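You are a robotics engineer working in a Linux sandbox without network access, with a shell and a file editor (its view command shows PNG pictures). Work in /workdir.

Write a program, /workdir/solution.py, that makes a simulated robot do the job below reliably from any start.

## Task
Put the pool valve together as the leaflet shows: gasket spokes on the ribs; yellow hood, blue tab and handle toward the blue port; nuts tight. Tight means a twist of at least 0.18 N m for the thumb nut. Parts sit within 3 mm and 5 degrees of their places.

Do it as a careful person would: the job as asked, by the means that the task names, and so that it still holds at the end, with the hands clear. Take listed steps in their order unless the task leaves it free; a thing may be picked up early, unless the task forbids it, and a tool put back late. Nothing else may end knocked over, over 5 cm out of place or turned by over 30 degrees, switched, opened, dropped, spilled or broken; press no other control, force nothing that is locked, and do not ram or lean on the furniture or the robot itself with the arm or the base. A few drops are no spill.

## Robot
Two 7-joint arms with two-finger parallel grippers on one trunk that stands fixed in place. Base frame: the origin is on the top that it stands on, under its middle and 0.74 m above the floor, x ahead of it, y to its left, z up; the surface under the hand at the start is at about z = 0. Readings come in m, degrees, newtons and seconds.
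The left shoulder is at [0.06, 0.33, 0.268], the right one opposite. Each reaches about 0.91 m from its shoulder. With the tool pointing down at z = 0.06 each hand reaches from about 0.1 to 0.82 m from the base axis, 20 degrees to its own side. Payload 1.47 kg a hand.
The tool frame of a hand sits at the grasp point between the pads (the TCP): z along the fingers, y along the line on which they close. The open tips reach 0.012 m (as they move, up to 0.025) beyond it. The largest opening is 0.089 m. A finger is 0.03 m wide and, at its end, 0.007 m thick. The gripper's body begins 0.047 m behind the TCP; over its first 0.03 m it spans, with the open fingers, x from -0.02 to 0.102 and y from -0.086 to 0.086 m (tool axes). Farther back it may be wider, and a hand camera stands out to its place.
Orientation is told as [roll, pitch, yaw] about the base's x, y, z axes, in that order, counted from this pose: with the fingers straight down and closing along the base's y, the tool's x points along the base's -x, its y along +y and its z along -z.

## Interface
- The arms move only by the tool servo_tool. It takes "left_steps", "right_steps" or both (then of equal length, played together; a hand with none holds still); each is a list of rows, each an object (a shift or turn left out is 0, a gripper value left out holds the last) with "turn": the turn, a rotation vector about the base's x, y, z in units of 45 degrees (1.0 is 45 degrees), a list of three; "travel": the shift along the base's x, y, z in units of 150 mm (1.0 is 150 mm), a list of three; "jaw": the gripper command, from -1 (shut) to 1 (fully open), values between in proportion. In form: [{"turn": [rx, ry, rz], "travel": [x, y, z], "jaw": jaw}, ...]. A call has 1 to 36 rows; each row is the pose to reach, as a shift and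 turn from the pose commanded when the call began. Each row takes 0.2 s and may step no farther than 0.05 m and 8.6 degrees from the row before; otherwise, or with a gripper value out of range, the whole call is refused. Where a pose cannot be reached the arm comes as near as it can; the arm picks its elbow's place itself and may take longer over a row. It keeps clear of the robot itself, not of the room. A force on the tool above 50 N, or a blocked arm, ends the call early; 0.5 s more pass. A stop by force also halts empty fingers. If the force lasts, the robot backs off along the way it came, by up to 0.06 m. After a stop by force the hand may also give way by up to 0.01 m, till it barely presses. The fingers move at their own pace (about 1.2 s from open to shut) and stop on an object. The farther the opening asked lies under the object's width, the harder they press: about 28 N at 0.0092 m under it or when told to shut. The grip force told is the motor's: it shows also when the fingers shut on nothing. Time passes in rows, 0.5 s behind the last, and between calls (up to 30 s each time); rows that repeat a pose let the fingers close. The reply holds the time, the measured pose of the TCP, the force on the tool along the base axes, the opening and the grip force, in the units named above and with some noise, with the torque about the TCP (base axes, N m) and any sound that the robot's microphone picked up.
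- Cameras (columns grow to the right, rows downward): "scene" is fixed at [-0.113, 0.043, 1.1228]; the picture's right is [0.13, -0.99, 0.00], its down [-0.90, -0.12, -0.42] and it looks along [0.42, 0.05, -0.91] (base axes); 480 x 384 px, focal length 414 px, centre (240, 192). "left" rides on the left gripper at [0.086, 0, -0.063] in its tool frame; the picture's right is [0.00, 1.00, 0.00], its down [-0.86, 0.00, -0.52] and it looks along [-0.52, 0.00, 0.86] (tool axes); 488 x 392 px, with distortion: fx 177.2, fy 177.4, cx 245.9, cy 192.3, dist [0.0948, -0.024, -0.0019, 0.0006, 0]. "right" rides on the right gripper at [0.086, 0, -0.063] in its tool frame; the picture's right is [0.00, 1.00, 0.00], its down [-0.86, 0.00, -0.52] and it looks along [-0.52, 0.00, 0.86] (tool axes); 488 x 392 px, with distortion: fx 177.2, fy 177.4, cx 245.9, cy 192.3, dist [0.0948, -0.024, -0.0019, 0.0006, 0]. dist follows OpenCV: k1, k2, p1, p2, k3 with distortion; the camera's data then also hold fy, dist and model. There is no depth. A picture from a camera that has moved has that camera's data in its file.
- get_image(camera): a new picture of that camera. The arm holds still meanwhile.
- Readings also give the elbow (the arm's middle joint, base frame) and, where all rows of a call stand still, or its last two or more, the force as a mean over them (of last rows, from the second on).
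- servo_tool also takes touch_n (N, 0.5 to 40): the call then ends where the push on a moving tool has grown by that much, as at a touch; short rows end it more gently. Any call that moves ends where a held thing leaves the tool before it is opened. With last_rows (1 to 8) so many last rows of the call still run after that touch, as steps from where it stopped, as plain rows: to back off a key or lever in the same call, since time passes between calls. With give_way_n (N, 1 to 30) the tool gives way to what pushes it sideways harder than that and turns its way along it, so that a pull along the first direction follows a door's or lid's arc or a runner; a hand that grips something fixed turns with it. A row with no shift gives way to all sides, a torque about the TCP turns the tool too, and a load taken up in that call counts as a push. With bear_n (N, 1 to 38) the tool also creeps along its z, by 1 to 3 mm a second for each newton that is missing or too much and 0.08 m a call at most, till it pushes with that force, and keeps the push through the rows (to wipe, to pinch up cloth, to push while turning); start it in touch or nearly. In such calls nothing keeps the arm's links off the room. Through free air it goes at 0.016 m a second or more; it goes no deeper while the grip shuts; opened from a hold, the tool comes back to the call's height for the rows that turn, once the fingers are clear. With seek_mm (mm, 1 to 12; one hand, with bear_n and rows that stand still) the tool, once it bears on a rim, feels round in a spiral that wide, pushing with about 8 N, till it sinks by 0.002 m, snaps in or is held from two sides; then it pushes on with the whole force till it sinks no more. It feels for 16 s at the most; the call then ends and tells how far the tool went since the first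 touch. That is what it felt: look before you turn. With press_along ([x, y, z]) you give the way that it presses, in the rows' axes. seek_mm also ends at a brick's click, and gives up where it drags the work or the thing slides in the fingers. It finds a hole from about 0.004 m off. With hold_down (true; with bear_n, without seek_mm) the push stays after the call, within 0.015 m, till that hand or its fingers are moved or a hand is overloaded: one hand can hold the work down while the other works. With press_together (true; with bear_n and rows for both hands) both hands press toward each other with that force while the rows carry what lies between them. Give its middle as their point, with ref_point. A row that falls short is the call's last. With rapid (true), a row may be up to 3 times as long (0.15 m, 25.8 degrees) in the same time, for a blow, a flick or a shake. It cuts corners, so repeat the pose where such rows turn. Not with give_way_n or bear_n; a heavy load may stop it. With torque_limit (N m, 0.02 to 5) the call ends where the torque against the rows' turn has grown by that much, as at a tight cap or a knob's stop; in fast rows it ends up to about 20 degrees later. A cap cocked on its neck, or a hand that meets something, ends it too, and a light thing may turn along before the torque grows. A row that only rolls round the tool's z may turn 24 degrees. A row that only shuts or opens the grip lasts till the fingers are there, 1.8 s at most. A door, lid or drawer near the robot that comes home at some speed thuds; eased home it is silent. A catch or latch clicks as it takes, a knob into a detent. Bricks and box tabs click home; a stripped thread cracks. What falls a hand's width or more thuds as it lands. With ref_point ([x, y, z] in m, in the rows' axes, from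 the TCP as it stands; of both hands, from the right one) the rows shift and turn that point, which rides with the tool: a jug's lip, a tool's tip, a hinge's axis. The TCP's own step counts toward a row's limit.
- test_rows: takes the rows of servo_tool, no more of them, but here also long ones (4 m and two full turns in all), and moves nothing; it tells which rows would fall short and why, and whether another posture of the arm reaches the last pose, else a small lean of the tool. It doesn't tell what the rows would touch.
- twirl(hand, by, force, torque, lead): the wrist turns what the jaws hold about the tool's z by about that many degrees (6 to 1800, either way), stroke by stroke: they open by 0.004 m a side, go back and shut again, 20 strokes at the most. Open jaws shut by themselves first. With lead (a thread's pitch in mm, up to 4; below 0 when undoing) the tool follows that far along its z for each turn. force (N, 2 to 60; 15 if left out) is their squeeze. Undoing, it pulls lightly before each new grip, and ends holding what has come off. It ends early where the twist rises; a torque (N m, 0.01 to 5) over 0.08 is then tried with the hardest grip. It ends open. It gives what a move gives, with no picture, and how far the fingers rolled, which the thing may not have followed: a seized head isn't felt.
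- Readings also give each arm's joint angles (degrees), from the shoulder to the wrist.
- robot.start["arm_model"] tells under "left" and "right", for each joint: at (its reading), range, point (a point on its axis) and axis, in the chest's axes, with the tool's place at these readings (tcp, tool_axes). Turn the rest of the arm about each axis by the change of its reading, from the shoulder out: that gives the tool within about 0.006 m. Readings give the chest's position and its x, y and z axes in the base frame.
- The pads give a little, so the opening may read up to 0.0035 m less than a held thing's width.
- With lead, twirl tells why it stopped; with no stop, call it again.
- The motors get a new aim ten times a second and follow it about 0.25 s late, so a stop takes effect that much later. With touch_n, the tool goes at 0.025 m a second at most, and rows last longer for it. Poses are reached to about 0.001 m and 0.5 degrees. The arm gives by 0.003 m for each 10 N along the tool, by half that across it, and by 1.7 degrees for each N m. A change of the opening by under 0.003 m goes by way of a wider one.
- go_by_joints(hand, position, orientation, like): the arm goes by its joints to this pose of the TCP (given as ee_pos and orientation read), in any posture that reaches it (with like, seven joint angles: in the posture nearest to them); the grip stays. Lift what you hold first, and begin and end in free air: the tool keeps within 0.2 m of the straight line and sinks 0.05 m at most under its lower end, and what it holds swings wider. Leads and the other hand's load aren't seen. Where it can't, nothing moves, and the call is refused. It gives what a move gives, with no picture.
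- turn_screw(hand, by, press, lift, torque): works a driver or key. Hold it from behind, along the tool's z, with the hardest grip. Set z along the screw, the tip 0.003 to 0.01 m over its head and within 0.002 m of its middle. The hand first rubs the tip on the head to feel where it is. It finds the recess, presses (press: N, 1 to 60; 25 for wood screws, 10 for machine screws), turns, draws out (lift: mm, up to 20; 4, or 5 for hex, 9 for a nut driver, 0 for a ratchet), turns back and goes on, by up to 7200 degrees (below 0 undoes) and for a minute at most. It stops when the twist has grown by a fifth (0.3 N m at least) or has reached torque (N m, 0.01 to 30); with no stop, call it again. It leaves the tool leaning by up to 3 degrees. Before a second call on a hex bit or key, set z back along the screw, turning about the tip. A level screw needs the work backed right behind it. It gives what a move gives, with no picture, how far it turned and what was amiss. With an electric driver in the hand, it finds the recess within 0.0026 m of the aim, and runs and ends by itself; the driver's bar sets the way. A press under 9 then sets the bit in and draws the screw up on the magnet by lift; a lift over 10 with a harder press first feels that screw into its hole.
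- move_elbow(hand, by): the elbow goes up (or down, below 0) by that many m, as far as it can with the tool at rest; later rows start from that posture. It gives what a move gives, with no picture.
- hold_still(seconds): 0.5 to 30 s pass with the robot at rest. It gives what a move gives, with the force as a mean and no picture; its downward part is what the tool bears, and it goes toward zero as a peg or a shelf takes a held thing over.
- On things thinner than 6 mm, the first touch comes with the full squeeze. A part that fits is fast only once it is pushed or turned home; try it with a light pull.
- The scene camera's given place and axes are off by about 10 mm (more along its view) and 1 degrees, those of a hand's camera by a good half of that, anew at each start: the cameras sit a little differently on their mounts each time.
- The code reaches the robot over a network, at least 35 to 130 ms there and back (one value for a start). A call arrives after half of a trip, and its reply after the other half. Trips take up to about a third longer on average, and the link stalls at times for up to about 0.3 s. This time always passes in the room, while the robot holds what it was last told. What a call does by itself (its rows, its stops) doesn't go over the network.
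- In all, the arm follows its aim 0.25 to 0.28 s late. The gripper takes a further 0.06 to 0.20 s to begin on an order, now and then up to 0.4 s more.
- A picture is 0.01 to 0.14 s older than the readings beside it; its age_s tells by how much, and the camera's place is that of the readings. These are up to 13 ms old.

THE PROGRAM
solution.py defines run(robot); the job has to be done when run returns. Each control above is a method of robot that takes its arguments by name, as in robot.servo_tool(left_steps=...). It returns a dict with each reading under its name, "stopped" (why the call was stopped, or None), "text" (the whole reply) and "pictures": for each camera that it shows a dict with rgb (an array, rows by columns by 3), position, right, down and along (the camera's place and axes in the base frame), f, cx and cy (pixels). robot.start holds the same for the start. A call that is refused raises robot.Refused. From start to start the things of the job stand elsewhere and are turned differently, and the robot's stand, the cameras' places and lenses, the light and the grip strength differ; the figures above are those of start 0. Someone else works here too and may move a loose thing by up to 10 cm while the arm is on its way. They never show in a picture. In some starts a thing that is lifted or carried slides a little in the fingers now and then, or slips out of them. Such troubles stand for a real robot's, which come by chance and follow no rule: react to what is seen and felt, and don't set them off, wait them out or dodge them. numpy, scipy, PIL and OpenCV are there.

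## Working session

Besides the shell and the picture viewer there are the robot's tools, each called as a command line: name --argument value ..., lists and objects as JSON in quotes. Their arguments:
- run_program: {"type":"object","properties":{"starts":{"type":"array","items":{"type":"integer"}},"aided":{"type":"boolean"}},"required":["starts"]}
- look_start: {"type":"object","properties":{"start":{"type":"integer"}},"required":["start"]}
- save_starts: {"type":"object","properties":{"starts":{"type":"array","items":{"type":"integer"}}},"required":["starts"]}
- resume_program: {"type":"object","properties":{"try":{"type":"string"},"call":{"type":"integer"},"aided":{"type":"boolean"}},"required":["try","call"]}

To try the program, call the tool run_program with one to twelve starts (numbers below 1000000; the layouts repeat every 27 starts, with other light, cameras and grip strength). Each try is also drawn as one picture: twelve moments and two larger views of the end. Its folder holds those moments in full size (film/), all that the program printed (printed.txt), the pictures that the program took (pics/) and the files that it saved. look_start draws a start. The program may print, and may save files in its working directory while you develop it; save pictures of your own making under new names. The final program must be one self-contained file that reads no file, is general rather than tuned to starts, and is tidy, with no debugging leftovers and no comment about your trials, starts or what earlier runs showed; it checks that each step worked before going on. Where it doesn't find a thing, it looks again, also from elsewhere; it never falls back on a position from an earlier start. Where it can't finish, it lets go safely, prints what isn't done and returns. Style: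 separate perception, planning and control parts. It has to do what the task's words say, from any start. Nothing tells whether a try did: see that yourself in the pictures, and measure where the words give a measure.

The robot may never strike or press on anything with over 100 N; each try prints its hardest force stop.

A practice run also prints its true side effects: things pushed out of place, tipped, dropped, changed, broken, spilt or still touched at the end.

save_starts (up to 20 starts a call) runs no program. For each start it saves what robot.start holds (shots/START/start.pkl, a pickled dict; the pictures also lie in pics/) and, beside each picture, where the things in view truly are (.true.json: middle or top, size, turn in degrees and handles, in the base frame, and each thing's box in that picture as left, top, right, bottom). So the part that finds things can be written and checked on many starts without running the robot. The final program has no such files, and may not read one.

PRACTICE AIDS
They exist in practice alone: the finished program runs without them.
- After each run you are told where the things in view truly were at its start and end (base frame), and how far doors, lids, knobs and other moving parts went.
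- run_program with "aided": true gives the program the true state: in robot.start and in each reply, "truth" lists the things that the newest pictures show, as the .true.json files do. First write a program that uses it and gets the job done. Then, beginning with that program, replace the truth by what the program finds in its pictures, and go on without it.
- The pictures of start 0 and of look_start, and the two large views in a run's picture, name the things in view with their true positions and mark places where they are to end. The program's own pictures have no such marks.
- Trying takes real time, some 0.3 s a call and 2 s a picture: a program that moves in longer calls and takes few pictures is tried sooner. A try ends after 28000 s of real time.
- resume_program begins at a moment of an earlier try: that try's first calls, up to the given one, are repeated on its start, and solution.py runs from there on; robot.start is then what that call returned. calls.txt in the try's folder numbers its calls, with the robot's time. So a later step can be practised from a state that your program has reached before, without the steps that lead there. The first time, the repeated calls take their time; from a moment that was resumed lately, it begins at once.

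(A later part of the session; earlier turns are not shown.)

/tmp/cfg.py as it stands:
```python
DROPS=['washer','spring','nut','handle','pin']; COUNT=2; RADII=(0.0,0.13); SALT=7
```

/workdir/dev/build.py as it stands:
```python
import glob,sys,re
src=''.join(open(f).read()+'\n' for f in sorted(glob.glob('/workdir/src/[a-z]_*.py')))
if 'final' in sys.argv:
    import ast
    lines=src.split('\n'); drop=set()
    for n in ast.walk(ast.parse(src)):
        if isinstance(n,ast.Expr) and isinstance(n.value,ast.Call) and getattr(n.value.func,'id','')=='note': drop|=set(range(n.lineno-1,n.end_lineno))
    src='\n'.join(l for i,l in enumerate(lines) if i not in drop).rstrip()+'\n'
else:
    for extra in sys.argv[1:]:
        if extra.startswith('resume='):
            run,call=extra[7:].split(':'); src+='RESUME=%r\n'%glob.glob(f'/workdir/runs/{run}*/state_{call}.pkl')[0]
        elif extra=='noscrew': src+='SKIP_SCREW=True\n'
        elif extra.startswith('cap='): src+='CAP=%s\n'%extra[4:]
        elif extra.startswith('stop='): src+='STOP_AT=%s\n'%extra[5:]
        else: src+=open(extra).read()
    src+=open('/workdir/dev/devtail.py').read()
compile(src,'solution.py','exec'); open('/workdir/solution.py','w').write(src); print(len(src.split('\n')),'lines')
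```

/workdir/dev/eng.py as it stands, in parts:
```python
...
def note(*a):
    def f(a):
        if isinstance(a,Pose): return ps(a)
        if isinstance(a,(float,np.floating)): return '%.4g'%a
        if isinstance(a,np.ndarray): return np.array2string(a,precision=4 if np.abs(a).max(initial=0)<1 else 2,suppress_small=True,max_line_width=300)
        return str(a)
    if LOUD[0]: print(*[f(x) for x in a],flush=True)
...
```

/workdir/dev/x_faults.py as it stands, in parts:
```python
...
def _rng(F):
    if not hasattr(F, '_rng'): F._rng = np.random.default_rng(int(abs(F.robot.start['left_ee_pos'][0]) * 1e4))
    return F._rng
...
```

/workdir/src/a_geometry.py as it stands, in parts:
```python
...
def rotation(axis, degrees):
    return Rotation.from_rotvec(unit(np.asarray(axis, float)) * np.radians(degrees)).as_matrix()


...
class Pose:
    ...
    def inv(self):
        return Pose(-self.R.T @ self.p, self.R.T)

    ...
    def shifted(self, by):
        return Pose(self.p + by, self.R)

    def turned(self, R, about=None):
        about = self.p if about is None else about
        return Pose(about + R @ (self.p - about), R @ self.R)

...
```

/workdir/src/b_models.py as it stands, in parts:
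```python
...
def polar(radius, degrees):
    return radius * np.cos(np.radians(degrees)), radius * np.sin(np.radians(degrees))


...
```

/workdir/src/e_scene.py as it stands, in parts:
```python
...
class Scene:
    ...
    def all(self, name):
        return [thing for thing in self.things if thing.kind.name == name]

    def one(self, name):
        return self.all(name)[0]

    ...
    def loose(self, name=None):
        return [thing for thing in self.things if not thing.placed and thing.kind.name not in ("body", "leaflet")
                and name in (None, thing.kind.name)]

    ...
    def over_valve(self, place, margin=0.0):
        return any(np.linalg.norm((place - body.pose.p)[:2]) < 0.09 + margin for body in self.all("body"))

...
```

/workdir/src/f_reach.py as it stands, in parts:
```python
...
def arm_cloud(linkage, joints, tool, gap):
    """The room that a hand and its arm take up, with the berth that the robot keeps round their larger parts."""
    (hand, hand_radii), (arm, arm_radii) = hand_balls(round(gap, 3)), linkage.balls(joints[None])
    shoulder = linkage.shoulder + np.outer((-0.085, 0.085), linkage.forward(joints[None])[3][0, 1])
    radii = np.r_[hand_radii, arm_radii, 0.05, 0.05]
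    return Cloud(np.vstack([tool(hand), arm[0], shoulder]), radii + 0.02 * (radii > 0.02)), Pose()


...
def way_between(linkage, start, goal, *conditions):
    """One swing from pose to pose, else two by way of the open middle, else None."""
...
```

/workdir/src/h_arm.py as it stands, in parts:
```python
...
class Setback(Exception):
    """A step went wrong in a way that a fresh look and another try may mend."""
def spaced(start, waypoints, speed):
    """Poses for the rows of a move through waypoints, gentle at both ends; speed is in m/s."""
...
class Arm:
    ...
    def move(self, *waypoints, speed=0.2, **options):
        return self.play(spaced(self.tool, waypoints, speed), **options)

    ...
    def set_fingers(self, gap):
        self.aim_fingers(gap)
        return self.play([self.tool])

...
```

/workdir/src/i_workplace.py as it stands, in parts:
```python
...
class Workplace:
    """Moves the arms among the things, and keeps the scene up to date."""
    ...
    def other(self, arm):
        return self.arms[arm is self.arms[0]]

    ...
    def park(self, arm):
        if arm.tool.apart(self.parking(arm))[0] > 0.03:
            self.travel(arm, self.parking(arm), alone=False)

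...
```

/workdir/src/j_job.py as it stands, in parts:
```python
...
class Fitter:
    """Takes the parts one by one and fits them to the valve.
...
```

```bash
cd /workdir; (OPENBLAS_NUM_THREADS=1 python3 dev/t9.py $(seq 0 13) > /tmp/t9a.txt & OPENBLAS_NUM_THREADS=1 python3 dev/t9.py $(seq 14 26) > /tmp/t9b.txt; wait); cat /tmp/t9a.txt /tmp/t9b.txt > /tmp/t9_after.txt; diff <(sed -E 's/\([0-9]+s\)//g' /tmp/t9_before.txt) <(sed -E 's/\([0-9]+s\)//g' /tmp/t9_after.txt); head -30 /tmp/t9_after.txt
cat > dev/x_many.py <<'EOF'

# ---- practice: let parts fall often and anywhere, with only some of the seats to fill ----
_seats_on = seats_on
_assemble_unfilled = Fitter.unfilled
Fitter.unfilled = lambda F: [s for s in _assemble_unfilled(F) if s.kind.name in ONLY]
Fitter.tighten = lambda F, nut, seat: min(F.arms, key=lambda a: np.linalg.norm(a.tool.p - seat.pose.p))
_inspect0 = Workplace.inspect
Workplace.inspect = lambda W, arm, thing, seat: seat.kind.name == 'nut' or _inspect0(W, arm, thing, seat)
MOST_TURNS = 60
_travel = Workplace.travel
def _travel_dropping(W, arm, goal, alone=True):
    if not hasattr(W, '_rng'):
        W._rng = np.random.default_rng(int(abs(W.robot.start['left_ee_pos'][0]) * 1e4) + int(abs(W.robot.start['right_ee_pos'][1]) * 1e4) + SALT)
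        W._todo = list(DROPS); W._since = {}
    thing = arm.held
    if thing and thing.kind.name in W._todo and W.scene.over_valve(goal.p, 0.02) and not W.scene.over_valve(thing.middle) \
            and W._since.get(thing.kind.name, 0) < len(W.scene.all(thing.kind.name)) - len(W.scene.loose(thing.kind.name)) + PER_SEAT:
        name = thing.kind.name; W._todo.remove(name)
        W._since[name] = W._since.get(name, 0) + 1 / (2 if name == 'nut' else 1) * 1.0
        W.park(W.other(arm)); other = W.other(arm)
        obstacles = W.obstacles(arm, thing) + [arm_cloud(other.linkage, other.joints, other.tool, other.gap)]
        way = way_between(arm.linkage, arm.tool, goal, arm.gap, arm.grip.tool.inv(thing.kind.shape.corners), obstacles)
        centre, far = W.scene.one('body').pose.p, W._rng.uniform(*RADII) + 0.5 * thing.kind.shape.radius
        if way:
            fine = spaced(arm.tool, way, 0.03)
            k = next((i for i, t in enumerate(fine) if np.linalg.norm(((t @ arm.grip.tool.inv)(thing.kind.shape.middle) - centre)[:2]) < far), len(fine) - 1)
            arm.move(*fine[:k + 1][::-3][::-1], speed=0.24)
            if TILT and not W.scene.over_valve(thing.middle, 0.07) and arm.tool.tilt > 160:
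                arm.move(arm.tool.shifted(0.02 * Z).turned(rotation((*polar(1, W._rng.uniform(0, 360)), 0), W._rng.uniform(0, TILT))))
            note('FAULT drop', name, thing.pose, far)
            arm.held, thing.astray = None, True
            arm.set_fingers(arm.gap + 0.012)
            raise Setback('let go on purpose')
    _travel(W, arm, goal, alone)
Workplace.travel = _travel_dropping
EOF
echo "ONLY=['nut']; DROPS=['nut']*8; PER_SEAT=1; RADII=(0.15,0.4); SALT=11; TILT=30" > /tmp/cfg.py; python3 dev/build.py cap=520 /tmp/cfg.py dev/x_many.py
```

```text
0 gas:r0/1.0 rot:l9/0.4 was:r7/0.7 spr:l0/0.4 cov:l0/0.3 nut:r0/0.0 nut:l7/0.6 nut:r0/0.0 nut:r0/0.0 han:lH0/3.4(4s) pin:r18/1.4
1 gas:l0/1.0 rot:r8/0.4 was:l0/0.7 spr:l0/0.0 cov:l0/0.0 nut:l15/0.4 nut:r0/0.0 nut:r0/0.0 nut:r0/0.3 han:rH0/4.1(3s) pin:r18/1.5
2 gas:r0/1.0 rot:l16/0.1 was:l0/0.8(3s) spr:r0/0.2 cov:l0/0.1 nut:r7/0.2 nut:r0/0.0 nut:r15/0.4 nut:r7/0.4 han:r0/0.2 pin:r18/1.5
3 gas:l0/1.0 rot:r16/0.4 was:l0/0.7 spr:l0/0.0 cov:l0/0.0 nut:r7/0.2 nut:r0/0.3 nut:r0/0.0 nut:r0/0.6 han:l0/0.2 pin:r18/1.9
4 gas:l0/1.8 rot:l2/0.8 was:l0/1.6(3s) spr:l28/0.9 cov:r0/0.0 nut:l0/0.5 nut:l7/1.1(4s) nut:l28/0.7 nut:l0/0.9 han:lH0/3.2(3s) pin:l18/2.7
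5 gas:l0/1.9 rot:l18/0.9 was:l7/1.5(3s) spr:l0/1.0(3s) cov:r0/0.4 nut:l28/0.7 nut:r28/1.1 nut:r0/0.0 nut:r15/0.4 han:rH0/4.2(2s) pin:r18/2.9
6 gas:r0/1.0 rot:l16/0.3 was:l0/1.0(2s) spr:l0/0.4 cov:l0/0.4 nut:r0/0.0 nut:l7/0.6(2s) nut:l0/0.2 nut:r15/0.4 han:rH0/3.5(2s) pin:r18/1.4
7 gas:l0/1.0 rot:l16/0.0 was:r15/1.0 spr:l0/0.0 cov:l15/0.4 nut:r0/0.2 nut:r0/0.3 nut:r7/0.2 nut:r0/0.6 han:rH0/3.6(4s) pin:r18/1.9
8 gas:r0/1.0 rot:l16/0.3 was:r7/0.7 spr:r0/0.0 cov:l0/0.3 nut:l7/0.2 nut:r0/0.0 nut:l15/0.4 nut:r0/0.0 han:lH0/3.2(3s) pin:r18/1.4
9 gas:l0/1.4 rot:l18/0.5 was:r0/0.7 spr:r0/0.0 cov:l0/0.6 nut:l15/0.4 nut:r0/0.0 nut:r0/0.0 nut:r7/0.2 han:r0/0.2 pin:r18/1.4
10 gas:l0/1.0 rot:l17/0.0 was:l0/0.7 spr:r7/0.3 cov:l0/0.2 nut:r0/0.3 nut:r0/0.2 nut:r15/0.4 nut:r0/0.6(2s) han:rH0/3.6(2s) pin:r18/1.8
11 gas:l0/1.0 rot:l16/0.0 was:l0/0.7(2s) spr:l0/0.0 cov:r15/0.9 nut:r0/0.6(2s) nut:r28/1.0(2s) nut:r0/0.5 nut:r7/1.1(4s) han:r7/1.3 pin:r18/2.7
12 gas:r0/1.0 rot:l16/0.4 was:r28/1.0 spr:r28/0.7 cov:l0/0.4 nut:l15/0.4 nut:r0/0.0 nut:l15/0.4 nut:r7/0.2 han:rH0/3.8 pin:r18/1.4
13 gas:l15/1.9 rot:l16/0.5 was:r0/0.7 spr:l0/0.6 cov:l0/0.6 nut:r0/0.0 nut:l7/0.8(3s) nut:l0/0.4 nut:r0/0.0 han:lH0/3.5(3s) pin:r18/2.1
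14 gas:l0/1.4 rot:l16/0.5 was:r7/0.7 spr:l0/0.6 cov:r0/0.1 nut:r0/0.0 nut:l15/0.9 nut:l0/0.4 nut:r28/0.7 han:lH15/3.3(6s) pin:r18/2.1
15 gas:l0/1.2 rot:l16/0.4 was:r7/0.7(3s) spr:l0/0.4 cov:l0/0.3 nut:l0/0.0 nut:r0/0.0 nut:r28/0.7 nut:r0/0.0 han:rH0/3.5(4s) pin:r18/1.4
16 gas:l0/1.2 rot:l16/0.3 was:r0/0.7 spr:l0/0.4 cov:l0/0.4 nut:r15/0.4 nut:l15/0.6 nut:r0/0.0 nut:r7/0.2 han:r0/0.2 pin:r18/1.4
17 gas:l0/1.4 rot:l16/0.6 was:l0/1.3(3s) spr:r0/0.0 cov:l0/0.6 nut:l0/0.2 nut:r15/0.4 nut:r0/0.2 nut:r28/0.7 han:lH0/3.6(2s) pin:r18/2.1
18 gas:l0/1.2+rider rot:l1/0.5 was:r0/0.7(3s) spr:r7/0.2 cov:l15/0.4 nut:r0/0.0 nut:l0/0.6 nut:l0/0.2 nut:r0/0.0 han:l0/0.4 pin:r18/1.4
19 gas:r0/1.0 rot:l1/0.7 was:r0/0.7(2s) spr:l7/0.6 cov:l0/0.7 nut:r0/0.0 nut:l0/0.9(2s) nut:l0/0.5 nut:r0/0.0 han:lH0/3.4(3s) pin:r18/1.5
20 gas:l0/1.4 rot:l16/0.6 was:l40/1.4 spr:l0/0.6 cov:r0/0.2 nut:l0/0.2 nut:l0/0.8(3s) nut:r0/0.2 nut:? han:rH0/3.7(4s) pin:r18/2.1
21 gas:r0/1.0 rot:l16/0.7 was:r7/0.7 spr:l0/0.7(2s) cov:r0/0.3 nut:r7/0.2 nut:l7/0.9 nut:r0/0.0 nut:l15/0.6 han:rH0/3.8(5s) pin:r18/1.5
22 gas:r0/1.0 rot:l21/0.4 was:r7/0.7 spr:l0/0.4 cov:l0/0.4 nut:l0/0.0 nut:l15/0.6 nut:r0/0.0 nut:l0/0.3 han:lH0/3.2(2s) pin:r18/1.4
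23 gas:l0/1.0 rot:l16/0.0 was:? spr:r0/0.0 cov:l0/0.1 nut:r0/0.0 nut:r0/0.0 nut:r0/0.0 nut:r0/0.3 han:lH15/3.4(7s) pin:r18/1.5
24 gas:r0/1.0 rot:l16/0.3 was:l0/1.0(3s) spr:l0/0.4 cov:l0/0.3 nut:l0/0.0 nut:l15/0.6 nut:r0/0.0 nut:r0/0.0 han:r0/0.2 pin:r18/1.4
25 gas:l0/1.0 rot:l16/0.0 was:r7/0.7 spr:l0/0.0 cov:l0/0.0 nut:r28/0.7 nut:r15/0.4 nut:r0/0.0 nut:r0/0.3 han:r0/0.2 pin:r18/1.5
26 gas:r0/1.0 rot:l16/0.3 was:l0/1.0(3s) spr:l0/0.4 cov:l0/0.4 nut:r0/0.0 nut:l0/0.6 nut:r0/0.0 nut:l15/0.4 han:lH0/3.4(4s) pin:r18/1.4
2484 lines
```

run_program --starts '[180,181,182,183,184,185,186,187,188,189,190,191]' --aided true

```text
start 180: the program ran to its end; ended at 792 s after 428 calls; force stops 0; side effects: valve nut3 was dropped, not set down; valve nut1 was dropped, not set down; valve nut2 was dropped, not set down; valve nut0 was dropped, not set down; picture: runs/037_start180/film.png
truly, at the start (base frame, m): spoked gasket middle [0.441, 0.271, 0.011], turned 17.0 degrees; valve rotor middle [0.236, 0.476, 0.054], turned -64.0 degrees; thrust washer middle [0.448, 0.226, 0.016], turned 107.0 degrees; valve spring middle [0.19, 0.175, 0.012], turned -93.0 degrees; valve cover middle [0.271, -0.325, 0.021], turned -24.0 degrees; valve handle middle [0.368, -0.096, 0.03], turned -88.0 degrees; handle pin middle [0.449, -0.247, 0.018], turned -126.0 degrees; thumb nut middle [0.45, -0.16, 0.009], turned -13.0 degrees; thumb nut middle [0.492, -0.069, 0.009], turned -94.0 degrees; thumb nut middle [0.15, -0.101, 0.009], turned 99.0 degrees; thumb nut middle [0.543, -0.383, 0.009], turned 156.0 degrees; handle rest middle [0.367, -0.05, 0.017], turned -88.0 degrees; pin holder middle [0.449, -0.247, 0.009], turned -126.0 degrees; leaflet middle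 [0.672, 0.116, 0.133], turned -89.0 degrees; gasket rest middle [0.34, 0.31, 0.006], turned -90.0 degrees
truly, at the end (base frame, m): spoked gasket middle [0.441, 0.271, 0.011], turned 17.0 degrees; valve rotor middle [0.236, 0.476, 0.054], turned -64.0 degrees; valve spring middle [0.19, 0.175, 0.012], turned -93.0 degrees; valve cover middle [0.271, -0.325, 0.021], turned -24.0 degrees; valve handle middle [0.383, -0.096, 0.03], turned -81.0 degrees; handle pin middle [0.447, -0.244, 0.018], turned -126.0 degrees; thumb nut middle [0.393, 0.047, 0.108], turned 157.0 degrees; thumb nut middle [0.287, 0.153, 0.108], turned 172.0 degrees; thumb nut middle [0.287, 0.047, 0.108], turned 82.0 degrees; handle rest middle [0.367, -0.05, 0.017], turned -88.0 degrees; gasket rest middle [0.34, 0.31, 0.006], turned -90.0 degrees; leaflet middle [0.674, 0.117, 0.133], turned -88.0 degrees; pin holder middle [0.447, -0.244, 0.009], turned -126.0 degrees
Setback: let go on purpose.
Setback: let go on purpose.
Setback: let go on purpose.
Setback: let go on purpose.
Setback: let go on purpose.
Setback: let go on purpose.
Setback: let go on purpose.
Setback: let go on purpose.
The valve is assembled.
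END clock 792 real 1073

start 181: the program ran to its end; ended at 813 s after 405 calls; force stops 0; side effects: none; picture: runs/037_start181/film.png
truly, at the start (base frame, m): spoked gasket middle [0.431, 0.304, 0.004], turned 66.0 degrees; valve rotor middle [0.238, 0.606, 0.052], turned 91.0 degrees; thrust washer middle [0.466, 0.057, 0.003], turned -141.0 degrees; valve spring middle [0.557, 0.411, 0.012], turned 41.0 degrees; valve cover middle [0.215, -0.082, 0.021], turned 92.0 degrees; valve handle middle [0.521, -0.13, 0.013], turned -45.0 degrees; handle pin middle [0.372, -0.204, 0.018], turned -101.0 degrees; thumb nut middle [0.157, 0.072, 0.009], turned 172.0 degrees; thumb nut middle [0.281, -0.217, 0.009], turned -39.0 degrees; thumb nut middle [0.286, -0.271, 0.009], turned 103.0 degrees; thumb nut middle [0.434, -0.292, 0.009], turned -9.0 degrees; pin holder middle [0.372, -0.204, 0.009], turned -101.0 degrees; handle rest middle [0.43, -0.024, 0.017], turned -90.0 degrees; leaflet middle [0.631, 0.143, 0.133], turned -88.0 degrees
truly, at the end (base frame, m): 
Setback: let go on purpose.
Setback: let go on purpose.
Setback: let go on purpose.
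Setback: let go on purpose.
Setback: the fingers missed the nut.
Setback: the fingers missed the nut.
Setback: the fingers missed the nut.
Setback: the fingers missed the nut.
Setback: the fingers missed the nut.
Setback: the fingers missed the nut.
Setback: the fingers missed the nut.
Setback: the fingers missed the nut.
Stopped: step too long. Not fitted: nut, nut, nut.
The left hand could not be taken clear: step too long.
END clock 813 real 1097

start 182: the program ran to its end; ended at 942 s after 496 calls; force stops 0; side effects: valve nut2 was dropped, not set down; valve nut1 was dropped, not set down; valve nut0 was dropped, not set down; valve nut3 was dropped, not set down; picture: runs/037_start182/film.png
truly, at the start (base frame, m): spoked gasket middle [0.444, 0.313, 0.004], turned -89.0 degrees; valve rotor middle [0.227, 0.399, 0.052], turned -169.0 degrees; thrust washer middle [0.238, 0.253, 0.003], turned 125.0 degrees; valve spring middle [0.464, 0.43, 0.012], turned -68.0 degrees; valve cover middle [0.211, 0.037, 0.021], turned 65.0 degrees; valve handle middle [0.643, -0.171, 0.013], turned 123.0 degrees; handle pin middle [0.512, -0.093, 0.018], turned -111.0 degrees; thumb nut middle [0.413, -0.082, 0.009], turned 63.0 degrees; thumb nut middle [0.399, -0.307, 0.009], turned 147.0 degrees; thumb nut middle [0.274, -0.161, 0.009], turned -128.0 degrees; pin holder middle [0.512, -0.093, 0.009], turned -111.0 degrees; handle rest middle [0.48, 0.026, 0.017], turned -90.0 degrees; leaflet middle [0.634, 0.227, 0.133], turned -88.0 degrees; gasket rest middle [0.34, 0.41, 0.006], turned -90.0 degrees
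truly, at the end (base frame, m): spoked gasket middle [0.444, 0.313, 0.004], turned -89.0 degrees; valve rotor middle [0.227, 0.399, 0.052], turned -169.0 degrees; thrust washer middle [0.238, 0.253, 0.003], turned 125.0 degrees; valve spring middle [0.464, 0.43, 0.012], turned -68.0 degrees; valve cover middle [0.211, 0.037, 0.021], turned 65.0 degrees; valve handle middle [0.643, -0.171, 0.013], turned 123.0 degrees; handle pin middle [0.512, -0.093, 0.018], turned -111.0 degrees; thumb nut middle [0.393, 0.147, 0.108], turned 83.0 degrees; thumb nut middle [0.164, -0.012, 0.02], turned 151.0 degrees; thumb nut middle [0.287, 0.253, 0.108], turned -128.0 degrees; thumb nut middle [0.393, 0.253, 0.108], turned 82.0 degrees; gasket rest middle [0.34, 0.41, 0.006], turned -90.0 degrees; rotor rest middle [0.34, 0.56, 0.011], turned -90.0 degrees; leaflet middle [0.634, 0.227, 0.133], turned -88.0 degrees
Setback: let go on purpose.
Setback: let go on purpose.
Setback: the nut did not go in.
Setback: let go on purpose.
Setback: let go on purpose.
Setback: let go on purpose.
Setback: let go on purpose.
Setback: the nut slipped out of the fingers.
Setback: let go on purpose.
Setback: let go on purpose.
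Stopped: the nut is nowhere to be seen. Not fitted: nut.
END clock 942 real 1260

start 183: the program ran to its end; ended at 665 s after 352 calls; force stops 0; side effects: valve nut1 on the floor; valve nut2 was dropped, not set down; valve nut1 was dropped, not set down; picture: runs/037_start183/film.png
truly, at the start (base frame, m): spoked gasket middle [0.282, 0.331, 0.016], turned -35.0 degrees; valve rotor middle [0.421, 0.562, 0.052], turned -127.0 degrees; thrust washer middle [0.108, 0.118, 0.003], turned 86.0 degrees; valve spring middle [0.423, 0.33, 0.012], turned 24.0 degrees; valve cover middle [0.295, -0.047, 0.021], turned 94.0 degrees; valve handle middle [0.484, -0.132, 0.013], turned 175.0 degrees; handle pin middle [0.418, -0.217, 0.018], turned -107.0 degrees; thumb nut middle [0.166, -0.151, 0.009], turned -172.0 degrees; thumb nut middle [0.396, -0.288, 0.009], turned -121.0 degrees; thumb nut middle [0.427, 0.157, 0.009], turned 118.0 degrees; thumb nut middle [0.22, -0.303, 0.009], turned 19.0 degrees; leaflet middle [0.61, 0.193, 0.133], turned -98.0 degrees; pin holder middle [0.418, -0.217, 0.009], turned -107.0 degrees; handle rest middle [0.43, -0.024, 0.017], turned -90.0 degrees; gasket rest middle [0.285, 0.376, 0.006], turned -98.0 degrees
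truly, at the end (base frame, m): spoked gasket middle [0.282, 0.331, 0.016], turned -35.0 degrees; valve rotor middle [0.421, 0.562, 0.052], turned -127.0 degrees; thrust washer middle [0.108, 0.118, 0.003], turned 86.0 degrees; valve spring middle [0.423, 0.33, 0.012], turned 24.0 degrees; valve cover middle [0.295, -0.047, 0.021], turned 94.0 degrees; valve handle middle [0.484, -0.132, 0.013], turned 175.0 degrees; handle pin middle [0.418, -0.217, 0.018], turned -107.0 degrees; thumb nut middle [0.343, 0.097, 0.108], turned 99.0 degrees; thumb nut middle [0.237, 0.203, 0.108], turned -70.0 degrees; thumb nut middle [0.22, -0.303, 0.009], turned 19.0 degrees; handle rest middle [0.427, -0.024, 0.017], turned -92.0 degrees; leaflet middle [0.61, 0.193, 0.133], turned -98.0 degrees; gasket rest middle [0.285, 0.376, 0.006], turned -98.0 degrees
Setback: let go on purpose.
Setback: let go on purpose.
Setback: let go on purpose.
Setback: let go on purpose.
Setback: let go on purpose.
Stopped: the nut is nowhere to be seen. Not fitted: nut, nut.
END clock 665 real 854

start 184: the program ran to its end; ended at 944 s after 509 calls; force stops 0; side effects: valve nut1 was dropped, not set down; valve nut2 was dropped, not set down; valve nut3 was dropped, not set down; picture: runs/037_start184/film.png
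truly, at the start (base frame, m): spoked gasket middle [0.492, 0.205, 0.004], turned -84.0 degrees; valve rotor middle [0.464, 0.529, 0.055], turned 161.0 degrees; thrust washer middle [0.459, 0.132, 0.003], turned -76.0 degrees; valve spring middle [0.541, 0.305, 0.012], turned 138.0 degrees; valve cover middle [0.218, -0.023, 0.021], turned 96.0 degrees; valve handle middle [0.48, 0.008, 0.013], turned 116.0 degrees; handle pin middle [0.453, -0.319, 0.018], turned -66.0 degrees; thumb nut middle [0.387, -0.18, 0.009], turned -73.0 degrees; thumb nut middle [0.194, -0.23, 0.009], turned 12.0 degrees; thumb nut middle [0.525, -0.233, 0.009], turned -85.0 degrees; thumb nut middle [0.378, -0.257, 0.009], turned 93.0 degrees; pin holder middle [0.453, -0.319, 0.009], turned -66.0 degrees; handle rest middle [0.48, -0.074, 0.017], turned -90.0 degrees; leaflet middle [0.687, 0.099, 0.133], turned -91.0 degrees; gasket rest middle [0.34, 0.31, 0.006], turned -90.0 degrees
truly, at the end (base frame, m): spoked gasket middle [0.492, 0.205, 0.004], turned -84.0 degrees; valve rotor middle [0.464, 0.529, 0.055], turned 161.0 degrees; thrust washer middle [0.459, 0.132, 0.003], turned -76.0 degrees; valve spring middle [0.541, 0.305, 0.012], turned 138.0 degrees; valve cover middle [0.217, -0.023, 0.021], turned 96.0 degrees; valve handle middle [0.479, 0.008, 0.013], turned 116.0 degrees; handle pin middle [0.453, -0.319, 0.018], turned -66.0 degrees; thumb nut middle [0.393, 0.047, 0.108], turned 157.0 degrees; thumb nut middle [0.287, 0.153, 0.108], turned 128.0 degrees; thumb nut middle [0.393, 0.153, 0.108], turned -158.0 degrees; thumb nut middle [0.287, 0.047, 0.108], turned 138.0 degrees; handle rest middle [0.48, -0.074, 0.017], turned -90.0 degrees; gasket rest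 middle [0.34, 0.31, 0.006], turned -90.0 degrees; leaflet middle [0.687, 0.099, 0.133], turned -91.0 degrees
Setback: let go on purpose.
Setback: let go on purpose.
Setback: the nut is not held as planned.
Setback: let go on purpose.
Setback: let go on purpose.
Setback: let go on purpose.
Setback: let go on purpose.
Setback: let go on purpose.
Setback: let go on purpose.
The valve is assembled.
END clock 944 real 1347

start 185: the program ran to its end; ended at 978 s after 502 calls; force stops 0; side effects: valve nut2 is still touched; valve nut2 was dropped, not set down; valve nut1 was dropped, not set down; valve nut3 was dropped, not set down; picture: runs/037_start185/film.png
truly, at the start (base frame, m): spoked gasket middle [0.502, 0.357, 0.004], turned -84.0 degrees; valve rotor middle [0.249, 0.401, 0.052], turned -75.0 degrees; thrust washer middle [0.144, 0.018, 0.003], turned -29.0 degrees; valve spring middle [0.457, 0.145, 0.012], turned -83.0 degrees; valve cover middle [0.335, -0.235, 0.021], turned 90.0 degrees; valve handle middle [0.098, -0.16, 0.013], turned 89.0 degrees; handle pin middle [0.395, -0.401, 0.018], turned -107.0 degrees; thumb nut middle [0.325, -0.413, 0.009], turned 69.0 degrees; thumb nut middle [0.573, -0.308, 0.009], turned -32.0 degrees; thumb nut middle [0.315, -0.484, 0.009], turned -90.0 degrees; thumb nut middle [0.458, -0.245, 0.009], turned -28.0 degrees; leaflet middle [0.687, -0.052, 0.133], turned -89.0 degrees; handle rest middle [0.48, -0.174, 0.017], turned -90.0 degrees; gasket rest middle [0.34, 0.21, 0.006], turned -90.0 degrees; pin holder middle [0.395, -0.401, 0.009], turned -107.0 degrees
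truly, at the end (base frame, m): spoked gasket middle [0.502, 0.357, 0.004], turned -84.0 degrees; valve rotor middle [0.249, 0.401, 0.052], turned -75.0 degrees; thrust washer middle [0.144, 0.018, 0.003], turned -29.0 degrees; valve spring middle [0.457, 0.145, 0.012], turned -83.0 degrees; valve cover middle [0.335, -0.235, 0.021], turned 90.0 degrees; valve handle middle [0.098, -0.16, 0.013], turned 89.0 degrees; handle pin middle [0.395, -0.401, 0.018], turned -107.0 degrees; thumb nut middle [0.287, 0.053, 0.108], turned 136.0 degrees; thumb nut middle [0.36, -0.09, 0.009], turned -55.0 degrees; thumb nut middle [0.211, -0.121, 0.012], turned 116.0 degrees; thumb nut middle [0.393, -0.053, 0.108], turned 113.0 degrees; handle rest middle [0.48, -0.185, 0.017], turned -66.0 degrees; pin holder middle [0.395, -0.401, 0.009], turned -107.0 degrees; gasket rest middle [0.34, 0.21, 0.006], turned -90.0 degrees
Setback: let go on purpose.
Setback: let go on purpose.
Setback: the fingers missed the nut.
Setback: the fingers missed the nut.
Setback: let go on purpose.
Setback: let go on purpose.
Setback: let go on purpose.
Setback: let go on purpose.
Setback: the fingers missed the nut.
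Setback: the nut slipped out of the fingers.
Stopped: step too long. Not fitted: nut, nut.
The left hand could not be taken clear: step too long.
END clock 978 real 1475

start 186: the program ran to its end; ended at 1028 s after 523 calls; force stops 0; side effects: valve nut1 was dropped, not set down; valve nut2 was dropped, not set down; valve nut0 was dropped, not set down; valve nut3 was dropped, not set down; picture: runs/037_start186/film.png
truly, at the start (base frame, m): spoked gasket middle [0.321, 0.28, 0.016], turned -108.0 degrees; valve rotor middle [0.504, 0.219, 0.052], turned -63.0 degrees; thrust washer middle [0.457, 0.508, 0.003], turned 70.0 degrees; valve spring middle [0.517, 0.349, 0.012], turned 42.0 degrees; valve cover middle [0.217, -0.135, 0.021], turned -177.0 degrees; valve handle middle [0.504, -0.012, 0.03], turned -58.0 degrees; handle pin middle [0.5, -0.27, 0.018], turned -94.0 degrees; thumb nut middle [0.4, -0.362, 0.009], turned 177.0 degrees; thumb nut middle [0.394, -0.174, 0.009], turned 173.0 degrees; thumb nut middle [0.488, -0.343, 0.009], turned -2.0 degrees; thumb nut middle [0.24, -0.282, 0.009], turned -156.0 degrees; pin holder middle [0.5, -0.27, 0.009], turned -94.0 degrees; handle rest middle [0.479, 0.027, 0.017], turned -58.0 degrees; gasket rest middle [0.334, 0.32, 0.006], turned -105.0 degrees; leaflet middle [0.689, 0.141, 0.133], turned -92.0 degrees; rotor rest middle [0.34, 0.46, 0.011], turned -90.0 degrees
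truly, at the end (base frame, m): spoked gasket middle [0.321, 0.28, 0.016], turned -108.0 degrees; valve rotor middle [0.504, 0.219, 0.052], turned -63.0 degrees; thrust washer middle [0.457, 0.508, 0.003], turned 70.0 degrees; valve spring middle [0.517, 0.349, 0.012], turned 42.0 degrees; valve cover middle [0.39, 0.63, 0.021], turned -60.0 degrees; valve handle middle [0.503, -0.012, 0.03], turned -59.0 degrees; handle pin middle [0.5, -0.27, 0.018], turned -94.0 degrees; thumb nut middle [0.393, 0.153, 0.108], turned -117.0 degrees; thumb nut middle [0.393, 0.047, 0.108], turned -53.0 degrees; thumb nut middle [0.454, 0.679, 0.02], turned 15.0 degrees; thumb nut middle [0.287, 0.153, 0.108], turned 83.0 degrees
Setback: let go on purpose.
Setback: let go on purpose.
Setback: let go on purpose.
Setback: let go on purpose.
Setback: let go on purpose.
Setback: let go on purpose.
Setback: let go on purpose.
Setback: let go on purpose.
Setback: the nut is not where it was seen.
Stopped: step too long. Not fitted: nut.
END clock 1028 real 1353

start 187: the program ran to its end; ended at 963 s after 447 calls; force stops 0; side effects: valve nut3 is still touched; valve handle is still touched; picture: runs/037_start187/film.png
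truly, at the start (base frame, m): spoked gasket middle [0.482, 0.295, 0.004], turned -81.0 degrees; valve rotor middle [0.174, 0.028, 0.052], turned -63.0 degrees; thrust washer middle [0.479, 0.018, 0.003], turned -91.0 degrees; valve spring middle [0.475, 0.08, 0.012], turned 54.0 degrees; valve cover middle [0.315, -0.228, 0.021], turned -105.0 degrees; valve handle middle [0.518, -0.245, 0.03], turned -86.0 degrees; handle pin middle [0.441, -0.441, 0.018], turned -80.0 degrees; thumb nut middle [0.169, -0.447, 0.009], turned 84.0 degrees; thumb nut middle [0.22, -0.524, 0.009], turned -131.0 degrees; thumb nut middle [0.158, -0.373, 0.009], turned -105.0 degrees; thumb nut middle [0.613, -0.464, 0.009], turned -160.0 degrees; leaflet middle [0.661, -0.022, 0.133], turned -92.0 degrees; gasket rest middle [0.34, 0.16, 0.006], turned -90.0 degrees; handle rest middle [0.515, -0.2, 0.017], turned -86.0 degrees
truly, at the end (base frame, m): spoked gasket middle [0.482, 0.295, 0.004], turned -81.0 degrees; valve rotor middle [0.174, 0.028, 0.052], turned -63.0 degrees; thrust washer middle [0.479, 0.018, 0.003], turned -91.0 degrees; valve spring middle [0.475, 0.08, 0.012], turned 54.0 degrees; valve cover middle [0.341, -0.305, 0.021], turned -105.0 degrees; valve handle middle [0.567, -0.373, 0.015], turned -84.0 degrees; handle pin middle [0.441, -0.441, 0.018], turned -80.0 degrees; thumb nut middle [0.287, 0.003, 0.108], turned 172.0 degrees; thumb nut middle [0.393, -0.103, 0.108], turned -83.0 degrees; thumb nut middle [0.536, -0.386, 0.009], turned 65.0 degrees; pin holder middle [0.441, -0.441, 0.009], turned -80.0 degrees; handle rest middle [0.514, -0.194, 0.017], turned -84.0 degrees; leaflet middle [0.662, -0.021, 0.133], turned -91.0 degrees
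Setback: let go on purpose.
Setback: let go on purpose.
Setback: the nut slipped out of the fingers.
Setback: let go on purpose.
Setback: the nut slipped out of the fingers.
Setback: the fingers missed the nut.
Setback: the fingers missed the nut.
Setback: the fingers missed the nut.
Setback: the fingers missed the nut.
Setback: the fingers missed the nut.
Setback: the fingers missed the nut.
Setback: the fingers missed the nut.
Setback: the fingers missed the nut.
Stopped: step too long. Not fitted: nut, nut.
The right hand could not be taken clear: step too long.
END clock 963 real 1369

start 188: the program ran to its end; ended at 1204 s after 636 calls; force stops 0; side effects: valve nut3 was dropped, not set down; valve nut0 was dropped, not set down; picture: runs/037_start188/film.png
truly, at the start (base frame, m): spoked gasket middle [0.295, 0.3, 0.016], turned 11.0 degrees; valve rotor middle [0.194, 0.54, 0.052], turned -91.0 degrees; thrust washer middle [0.459, 0.316, 0.003], turned 56.0 degrees; valve spring middle [0.329, 0.481, 0.012], turned 8.0 degrees; valve cover middle [0.312, -0.09, 0.021], turned -176.0 degrees; valve handle middle [0.475, 0.191, 0.013], turned 162.0 degrees; handle pin middle [0.346, -0.333, 0.018], turned -64.0 degrees; thumb nut middle [0.517, -0.166, 0.009], turned -47.0 degrees; thumb nut middle [0.253, -0.342, 0.009], turned 153.0 degrees; thumb nut middle [0.369, -0.231, 0.009], turned -162.0 degrees; thumb nut middle [0.593, -0.17, 0.009], turned 58.0 degrees; pin holder middle [0.346, -0.333, 0.009], turned -64.0 degrees; handle rest middle [0.48, -0.074, 0.017], turned -90.0 degrees; leaflet middle [0.679, 0.1, 0.133], turned -90.0 degrees; gasket rest middle [0.34, 0.31, 0.006], turned -90.0 degrees
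truly, at the end (base frame, m): spoked gasket middle [0.295, 0.3, 0.016], turned 11.0 degrees; valve rotor middle [0.194, 0.54, 0.052], turned -91.0 degrees; thrust washer middle [0.459, 0.316, 0.003], turned 56.0 degrees; valve spring middle [0.329, 0.481, 0.012], turned 8.0 degrees; valve cover middle [0.312, -0.09, 0.021], turned -176.0 degrees; valve handle middle [0.541, 0.45, 0.013], turned -150.0 degrees; handle pin middle [0.346, -0.333, 0.018], turned -64.0 degrees; thumb nut middle [0.72, -0.136, 0.012], turned -20.0 degrees; thumb nut middle [0.393, 0.153, 0.108], turned 77.0 degrees; thumb nut middle [0.393, 0.047, 0.108], turned -151.0 degrees; thumb nut middle [0.287, 0.153, 0.108], turned 157.0 degrees; handle rest middle [0.487, -0.063, 0.017], turned -83.0 degrees; gasket rest middle [0.34, 0.31, 0.006], turned -90.0 degrees; leaflet middle [0.679, 0.1, 0.133], turned -90.0 degrees
Setback: let go on purpose.
Setback: let go on purpose.
Setback: the fingers missed the nut.
Setback: the fingers missed the nut.
Setback: the fingers missed the nut.
Setback: the fingers missed the nut.
Setback: the fingers missed the nut.
Setback: let go on purpose.
Setback: let go on purpose.
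Setback: let go on purpose.
Setback: let go on purpose.
Setback: the nut is not where it was seen.
Stopped: the nut is nowhere to be seen. Not fitted: nut.
END clock 1204 real 1589

start 189: the program ran to its end; ended at 578 s after 304 calls; force stops 0; side effects: valve nut3 was dropped, not set down; valve nut1 was dropped, not set down; picture: runs/037_start189/film.png
truly, at the start (base frame, m): spoked gasket middle [0.263, 0.294, 0.016], turned -37.0 degrees; valve rotor middle [0.213, 0.503, 0.052], turned 79.0 degrees; thrust washer middle [0.22, 0.024, 0.003], turned 65.0 degrees; valve spring middle [0.468, 0.414, 0.012], turned 89.0 degrees; valve cover middle [0.236, -0.152, 0.021], turned 110.0 degrees; valve handle middle [0.47, 0.216, 0.013], turned -53.0 degrees; handle pin middle [0.429, -0.166, 0.018], turned -118.0 degrees; thumb nut middle [0.41, -0.441, 0.009], turned -94.0 degrees; thumb nut middle [0.525, -0.242, 0.009], turned 28.0 degrees; thumb nut middle [0.442, -0.358, 0.009], turned 146.0 degrees; thumb nut middle [0.291, -0.343, 0.009], turned -170.0 degrees; pin holder middle [0.429, -0.166, 0.009], turned -118.0 degrees; handle rest middle [0.48, -0.074, 0.017], turned -90.0 degrees
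truly, at the end (base frame, m): spoked gasket middle [0.263, 0.294, 0.016], turned -37.0 degrees; valve rotor middle [0.213, 0.503, 0.052], turned 79.0 degrees; thrust washer middle [0.22, 0.024, 0.003], turned 65.0 degrees; valve spring middle [0.468, 0.414, 0.012], turned 89.0 degrees; valve cover middle [0.235, -0.152, 0.021], turned 110.0 degrees; valve handle middle [0.47, 0.216, 0.013], turned -53.0 degrees; handle pin middle [0.429, -0.17, 0.018], turned -115.0 degrees; thumb nut middle [0.41, -0.441, 0.009], turned -94.0 degrees; thumb nut middle [0.393, 0.047, 0.108], turned -69.0 degrees; thumb nut middle [0.442, -0.358, 0.009], turned 146.0 degrees; thumb nut middle [0.304, -0.13, 0.017], turned -171.0 degrees; handle rest middle [0.48, -0.074, 0.017], turned -90.0 degrees; gasket rest middle [0.303, 0.317, 0.006], turned -112.0 degrees; leaflet middle [0.676, 0.046, 0.133], turned -86.0 degrees; pin holder middle [0.429, -0.17, 0.009], turned -114.0 degrees
Setback: let go on purpose.
Setback: the nut slipped out of the fingers.
Setback: let go on purpose.
Setback: let go on purpose.
Stopped: the nut is nowhere to be seen. Not fitted: nut, nut, nut.
END clock 578 real 773

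start 190: the program ran to its end; ended at 837 s after 469 calls; force stops 0; side effects: valve nut3 was dropped, not set down; valve nut1 was dropped, not set down; valve nut0 was dropped, not set down; picture: runs/037_start190/film.png
truly, at the start (base frame, m): spoked gasket middle [0.478, 0.114, 0.004], turned -43.0 degrees; valve rotor middle [0.369, 0.273, 0.055], turned 73.0 degrees; thrust washer middle [0.324, 0.485, 0.003], turned -4.0 degrees; valve spring middle [0.562, 0.316, 0.012], turned 75.0 degrees; valve cover middle [0.195, -0.125, 0.021], turned -102.0 degrees; valve handle middle [0.467, -0.255, 0.013], turned -10.0 degrees; handle pin middle [0.467, -0.371, 0.018], turned -69.0 degrees; thumb nut middle [0.334, -0.488, 0.009], turned -87.0 degrees; thumb nut middle [0.335, -0.37, 0.009], turned -143.0 degrees; thumb nut middle [0.565, -0.349, 0.009], turned 38.0 degrees; thumb nut middle [0.272, -0.348, 0.009], turned 37.0 degrees; gasket rest middle [0.34, 0.21, 0.006], turned -90.0 degrees; handle rest middle [0.48, -0.174, 0.017], turned -90.0 degrees; leaflet middle [0.686, -0.05, 0.133], turned -90.0 degrees; rotor rest middle [0.34, 0.36, 0.011], turned -90.0 degrees; pin holder middle [0.467, -0.371, 0.009], turned -69.0 degrees
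truly, at the end (base frame, m): spoked gasket middle [0.479, 0.113, 0.004], turned -42.0 degrees; valve rotor middle [0.369, 0.273, 0.055], turned 73.0 degrees; thrust washer middle [0.324, 0.485, 0.003], turned -4.0 degrees; valve spring middle [0.562, 0.316, 0.012], turned 75.0 degrees; valve cover middle [0.195, -0.125, 0.021], turned -102.0 degrees; valve handle middle [0.542, -0.511, 0.013], turned 0.0 degrees; handle pin middle [0.467, -0.371, 0.018], turned -69.0 degrees; thumb nut middle [0.393, 0.053, 0.107], turned -57.0 degrees; thumb nut middle [0.445, 0.127, 0.01], turned 64.0 degrees; thumb nut middle [0.287, 0.053, 0.108], turned 97.0 degrees; thumb nut middle [0.393, -0.053, 0.108], turned 127.0 degrees; handle rest middle [0.48, -0.174, 0.017], turned -90.0 degrees; gasket rest middle [0.34, 0.21, 0.006], turned -90.0 degrees; leaflet middle [0.686, -0.05, 0.133], turned -90.0 degrees
Setback: let go on purpose.
Setback: let go on purpose.
Setback: let go on purpose.
Setback: let go on purpose.
Setback: the fingers missed the nut.
Setback: let go on purpose.
Setback: let go on purpose.
Setback: let go on purpose.
Stopped: the nut is nowhere to be seen. Not fitted: nut.
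END clock 837 real 1143

start 191: the program ran to its end; ended at 927 s after 478 calls; force stops 0; side effects: valve nut1 was dropped, not set down; valve nut3 was dropped, not set down; valve nut0 was dropped, not set down; picture: runs/037_start191/film.png
truly, at the start (base frame, m): spoked gasket middle [0.177, 0.148, 0.004], turned -147.0 degrees; valve rotor middle [0.233, 0.416, 0.052], turned -131.0 degrees; thrust washer middle [0.52, 0.24, 0.003], turned 132.0 degrees; valve spring middle [0.422, 0.104, 0.012], turned 114.0 degrees; valve cover middle [0.16, -0.135, 0.021], turned -84.0 degrees; valve handle middle [0.414, -0.081, 0.03], turned -113.0 degrees; handle pin middle [0.319, -0.271, 0.018], turned -59.0 degrees; thumb nut middle [0.275, -0.404, 0.009], turned -88.0 degrees; thumb nut middle [0.397, -0.428, 0.009], turned 121.0 degrees; thumb nut middle [0.201, -0.463, 0.009], turned 141.0 degrees; thumb nut middle [0.159, -0.529, 0.009], turned -114.0 degrees; leaflet middle [0.613, -0.044, 0.133], turned -89.0 degrees; handle rest middle [0.432, -0.039, 0.017], turned -113.0 degrees; gasket rest middle [0.29, 0.21, 0.006], turned -90.0 degrees; pin holder middle [0.319, -0.271, 0.009], turned -59.0 degrees
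truly, at the end (base frame, m): spoked gasket middle [0.177, 0.148, 0.004], turned -147.0 degrees; valve rotor middle [0.233, 0.416, 0.052], turned -131.0 degrees; valve spring middle [0.422, 0.104, 0.012], turned 114.0 degrees; valve cover middle [0.16, -0.135, 0.021], turned -84.0 degrees; valve handle middle [0.414, -0.081, 0.03], turned -113.0 degrees; handle pin middle [0.319, -0.271, 0.018], turned -59.0 degrees; thumb nut middle [0.343, -0.053, 0.108], turned -82.0 degrees; thumb nut middle [0.343, 0.053, 0.108], turned 162.0 degrees; thumb nut middle [0.237, 0.053, 0.108], turned -114.0 degrees; thumb nut middle [0.237, -0.053, 0.108], turned -155.0 degrees; handle rest middle [0.432, -0.039, 0.017], turned -113.0 degrees; pin holder middle [0.319, -0.271, 0.009], turned -59.0 degrees; gasket rest middle [0.29, 0.21, 0.006], turned -90.0 degrees; leaflet middle [0.614, -0.043, 0.133], turned -88.0 degrees
Setback: let go on purpose.
Setback: let go on purpose.
Setback: the nut did not go in.
Setback: let go on purpose.
Setback: let go on purpose.
Setback: let go on purpose.
Setback: let go on purpose.
Setback: let go on purpose.
Setback: let go on purpose.
The valve is assembled.
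END clock 927 real 1309
```

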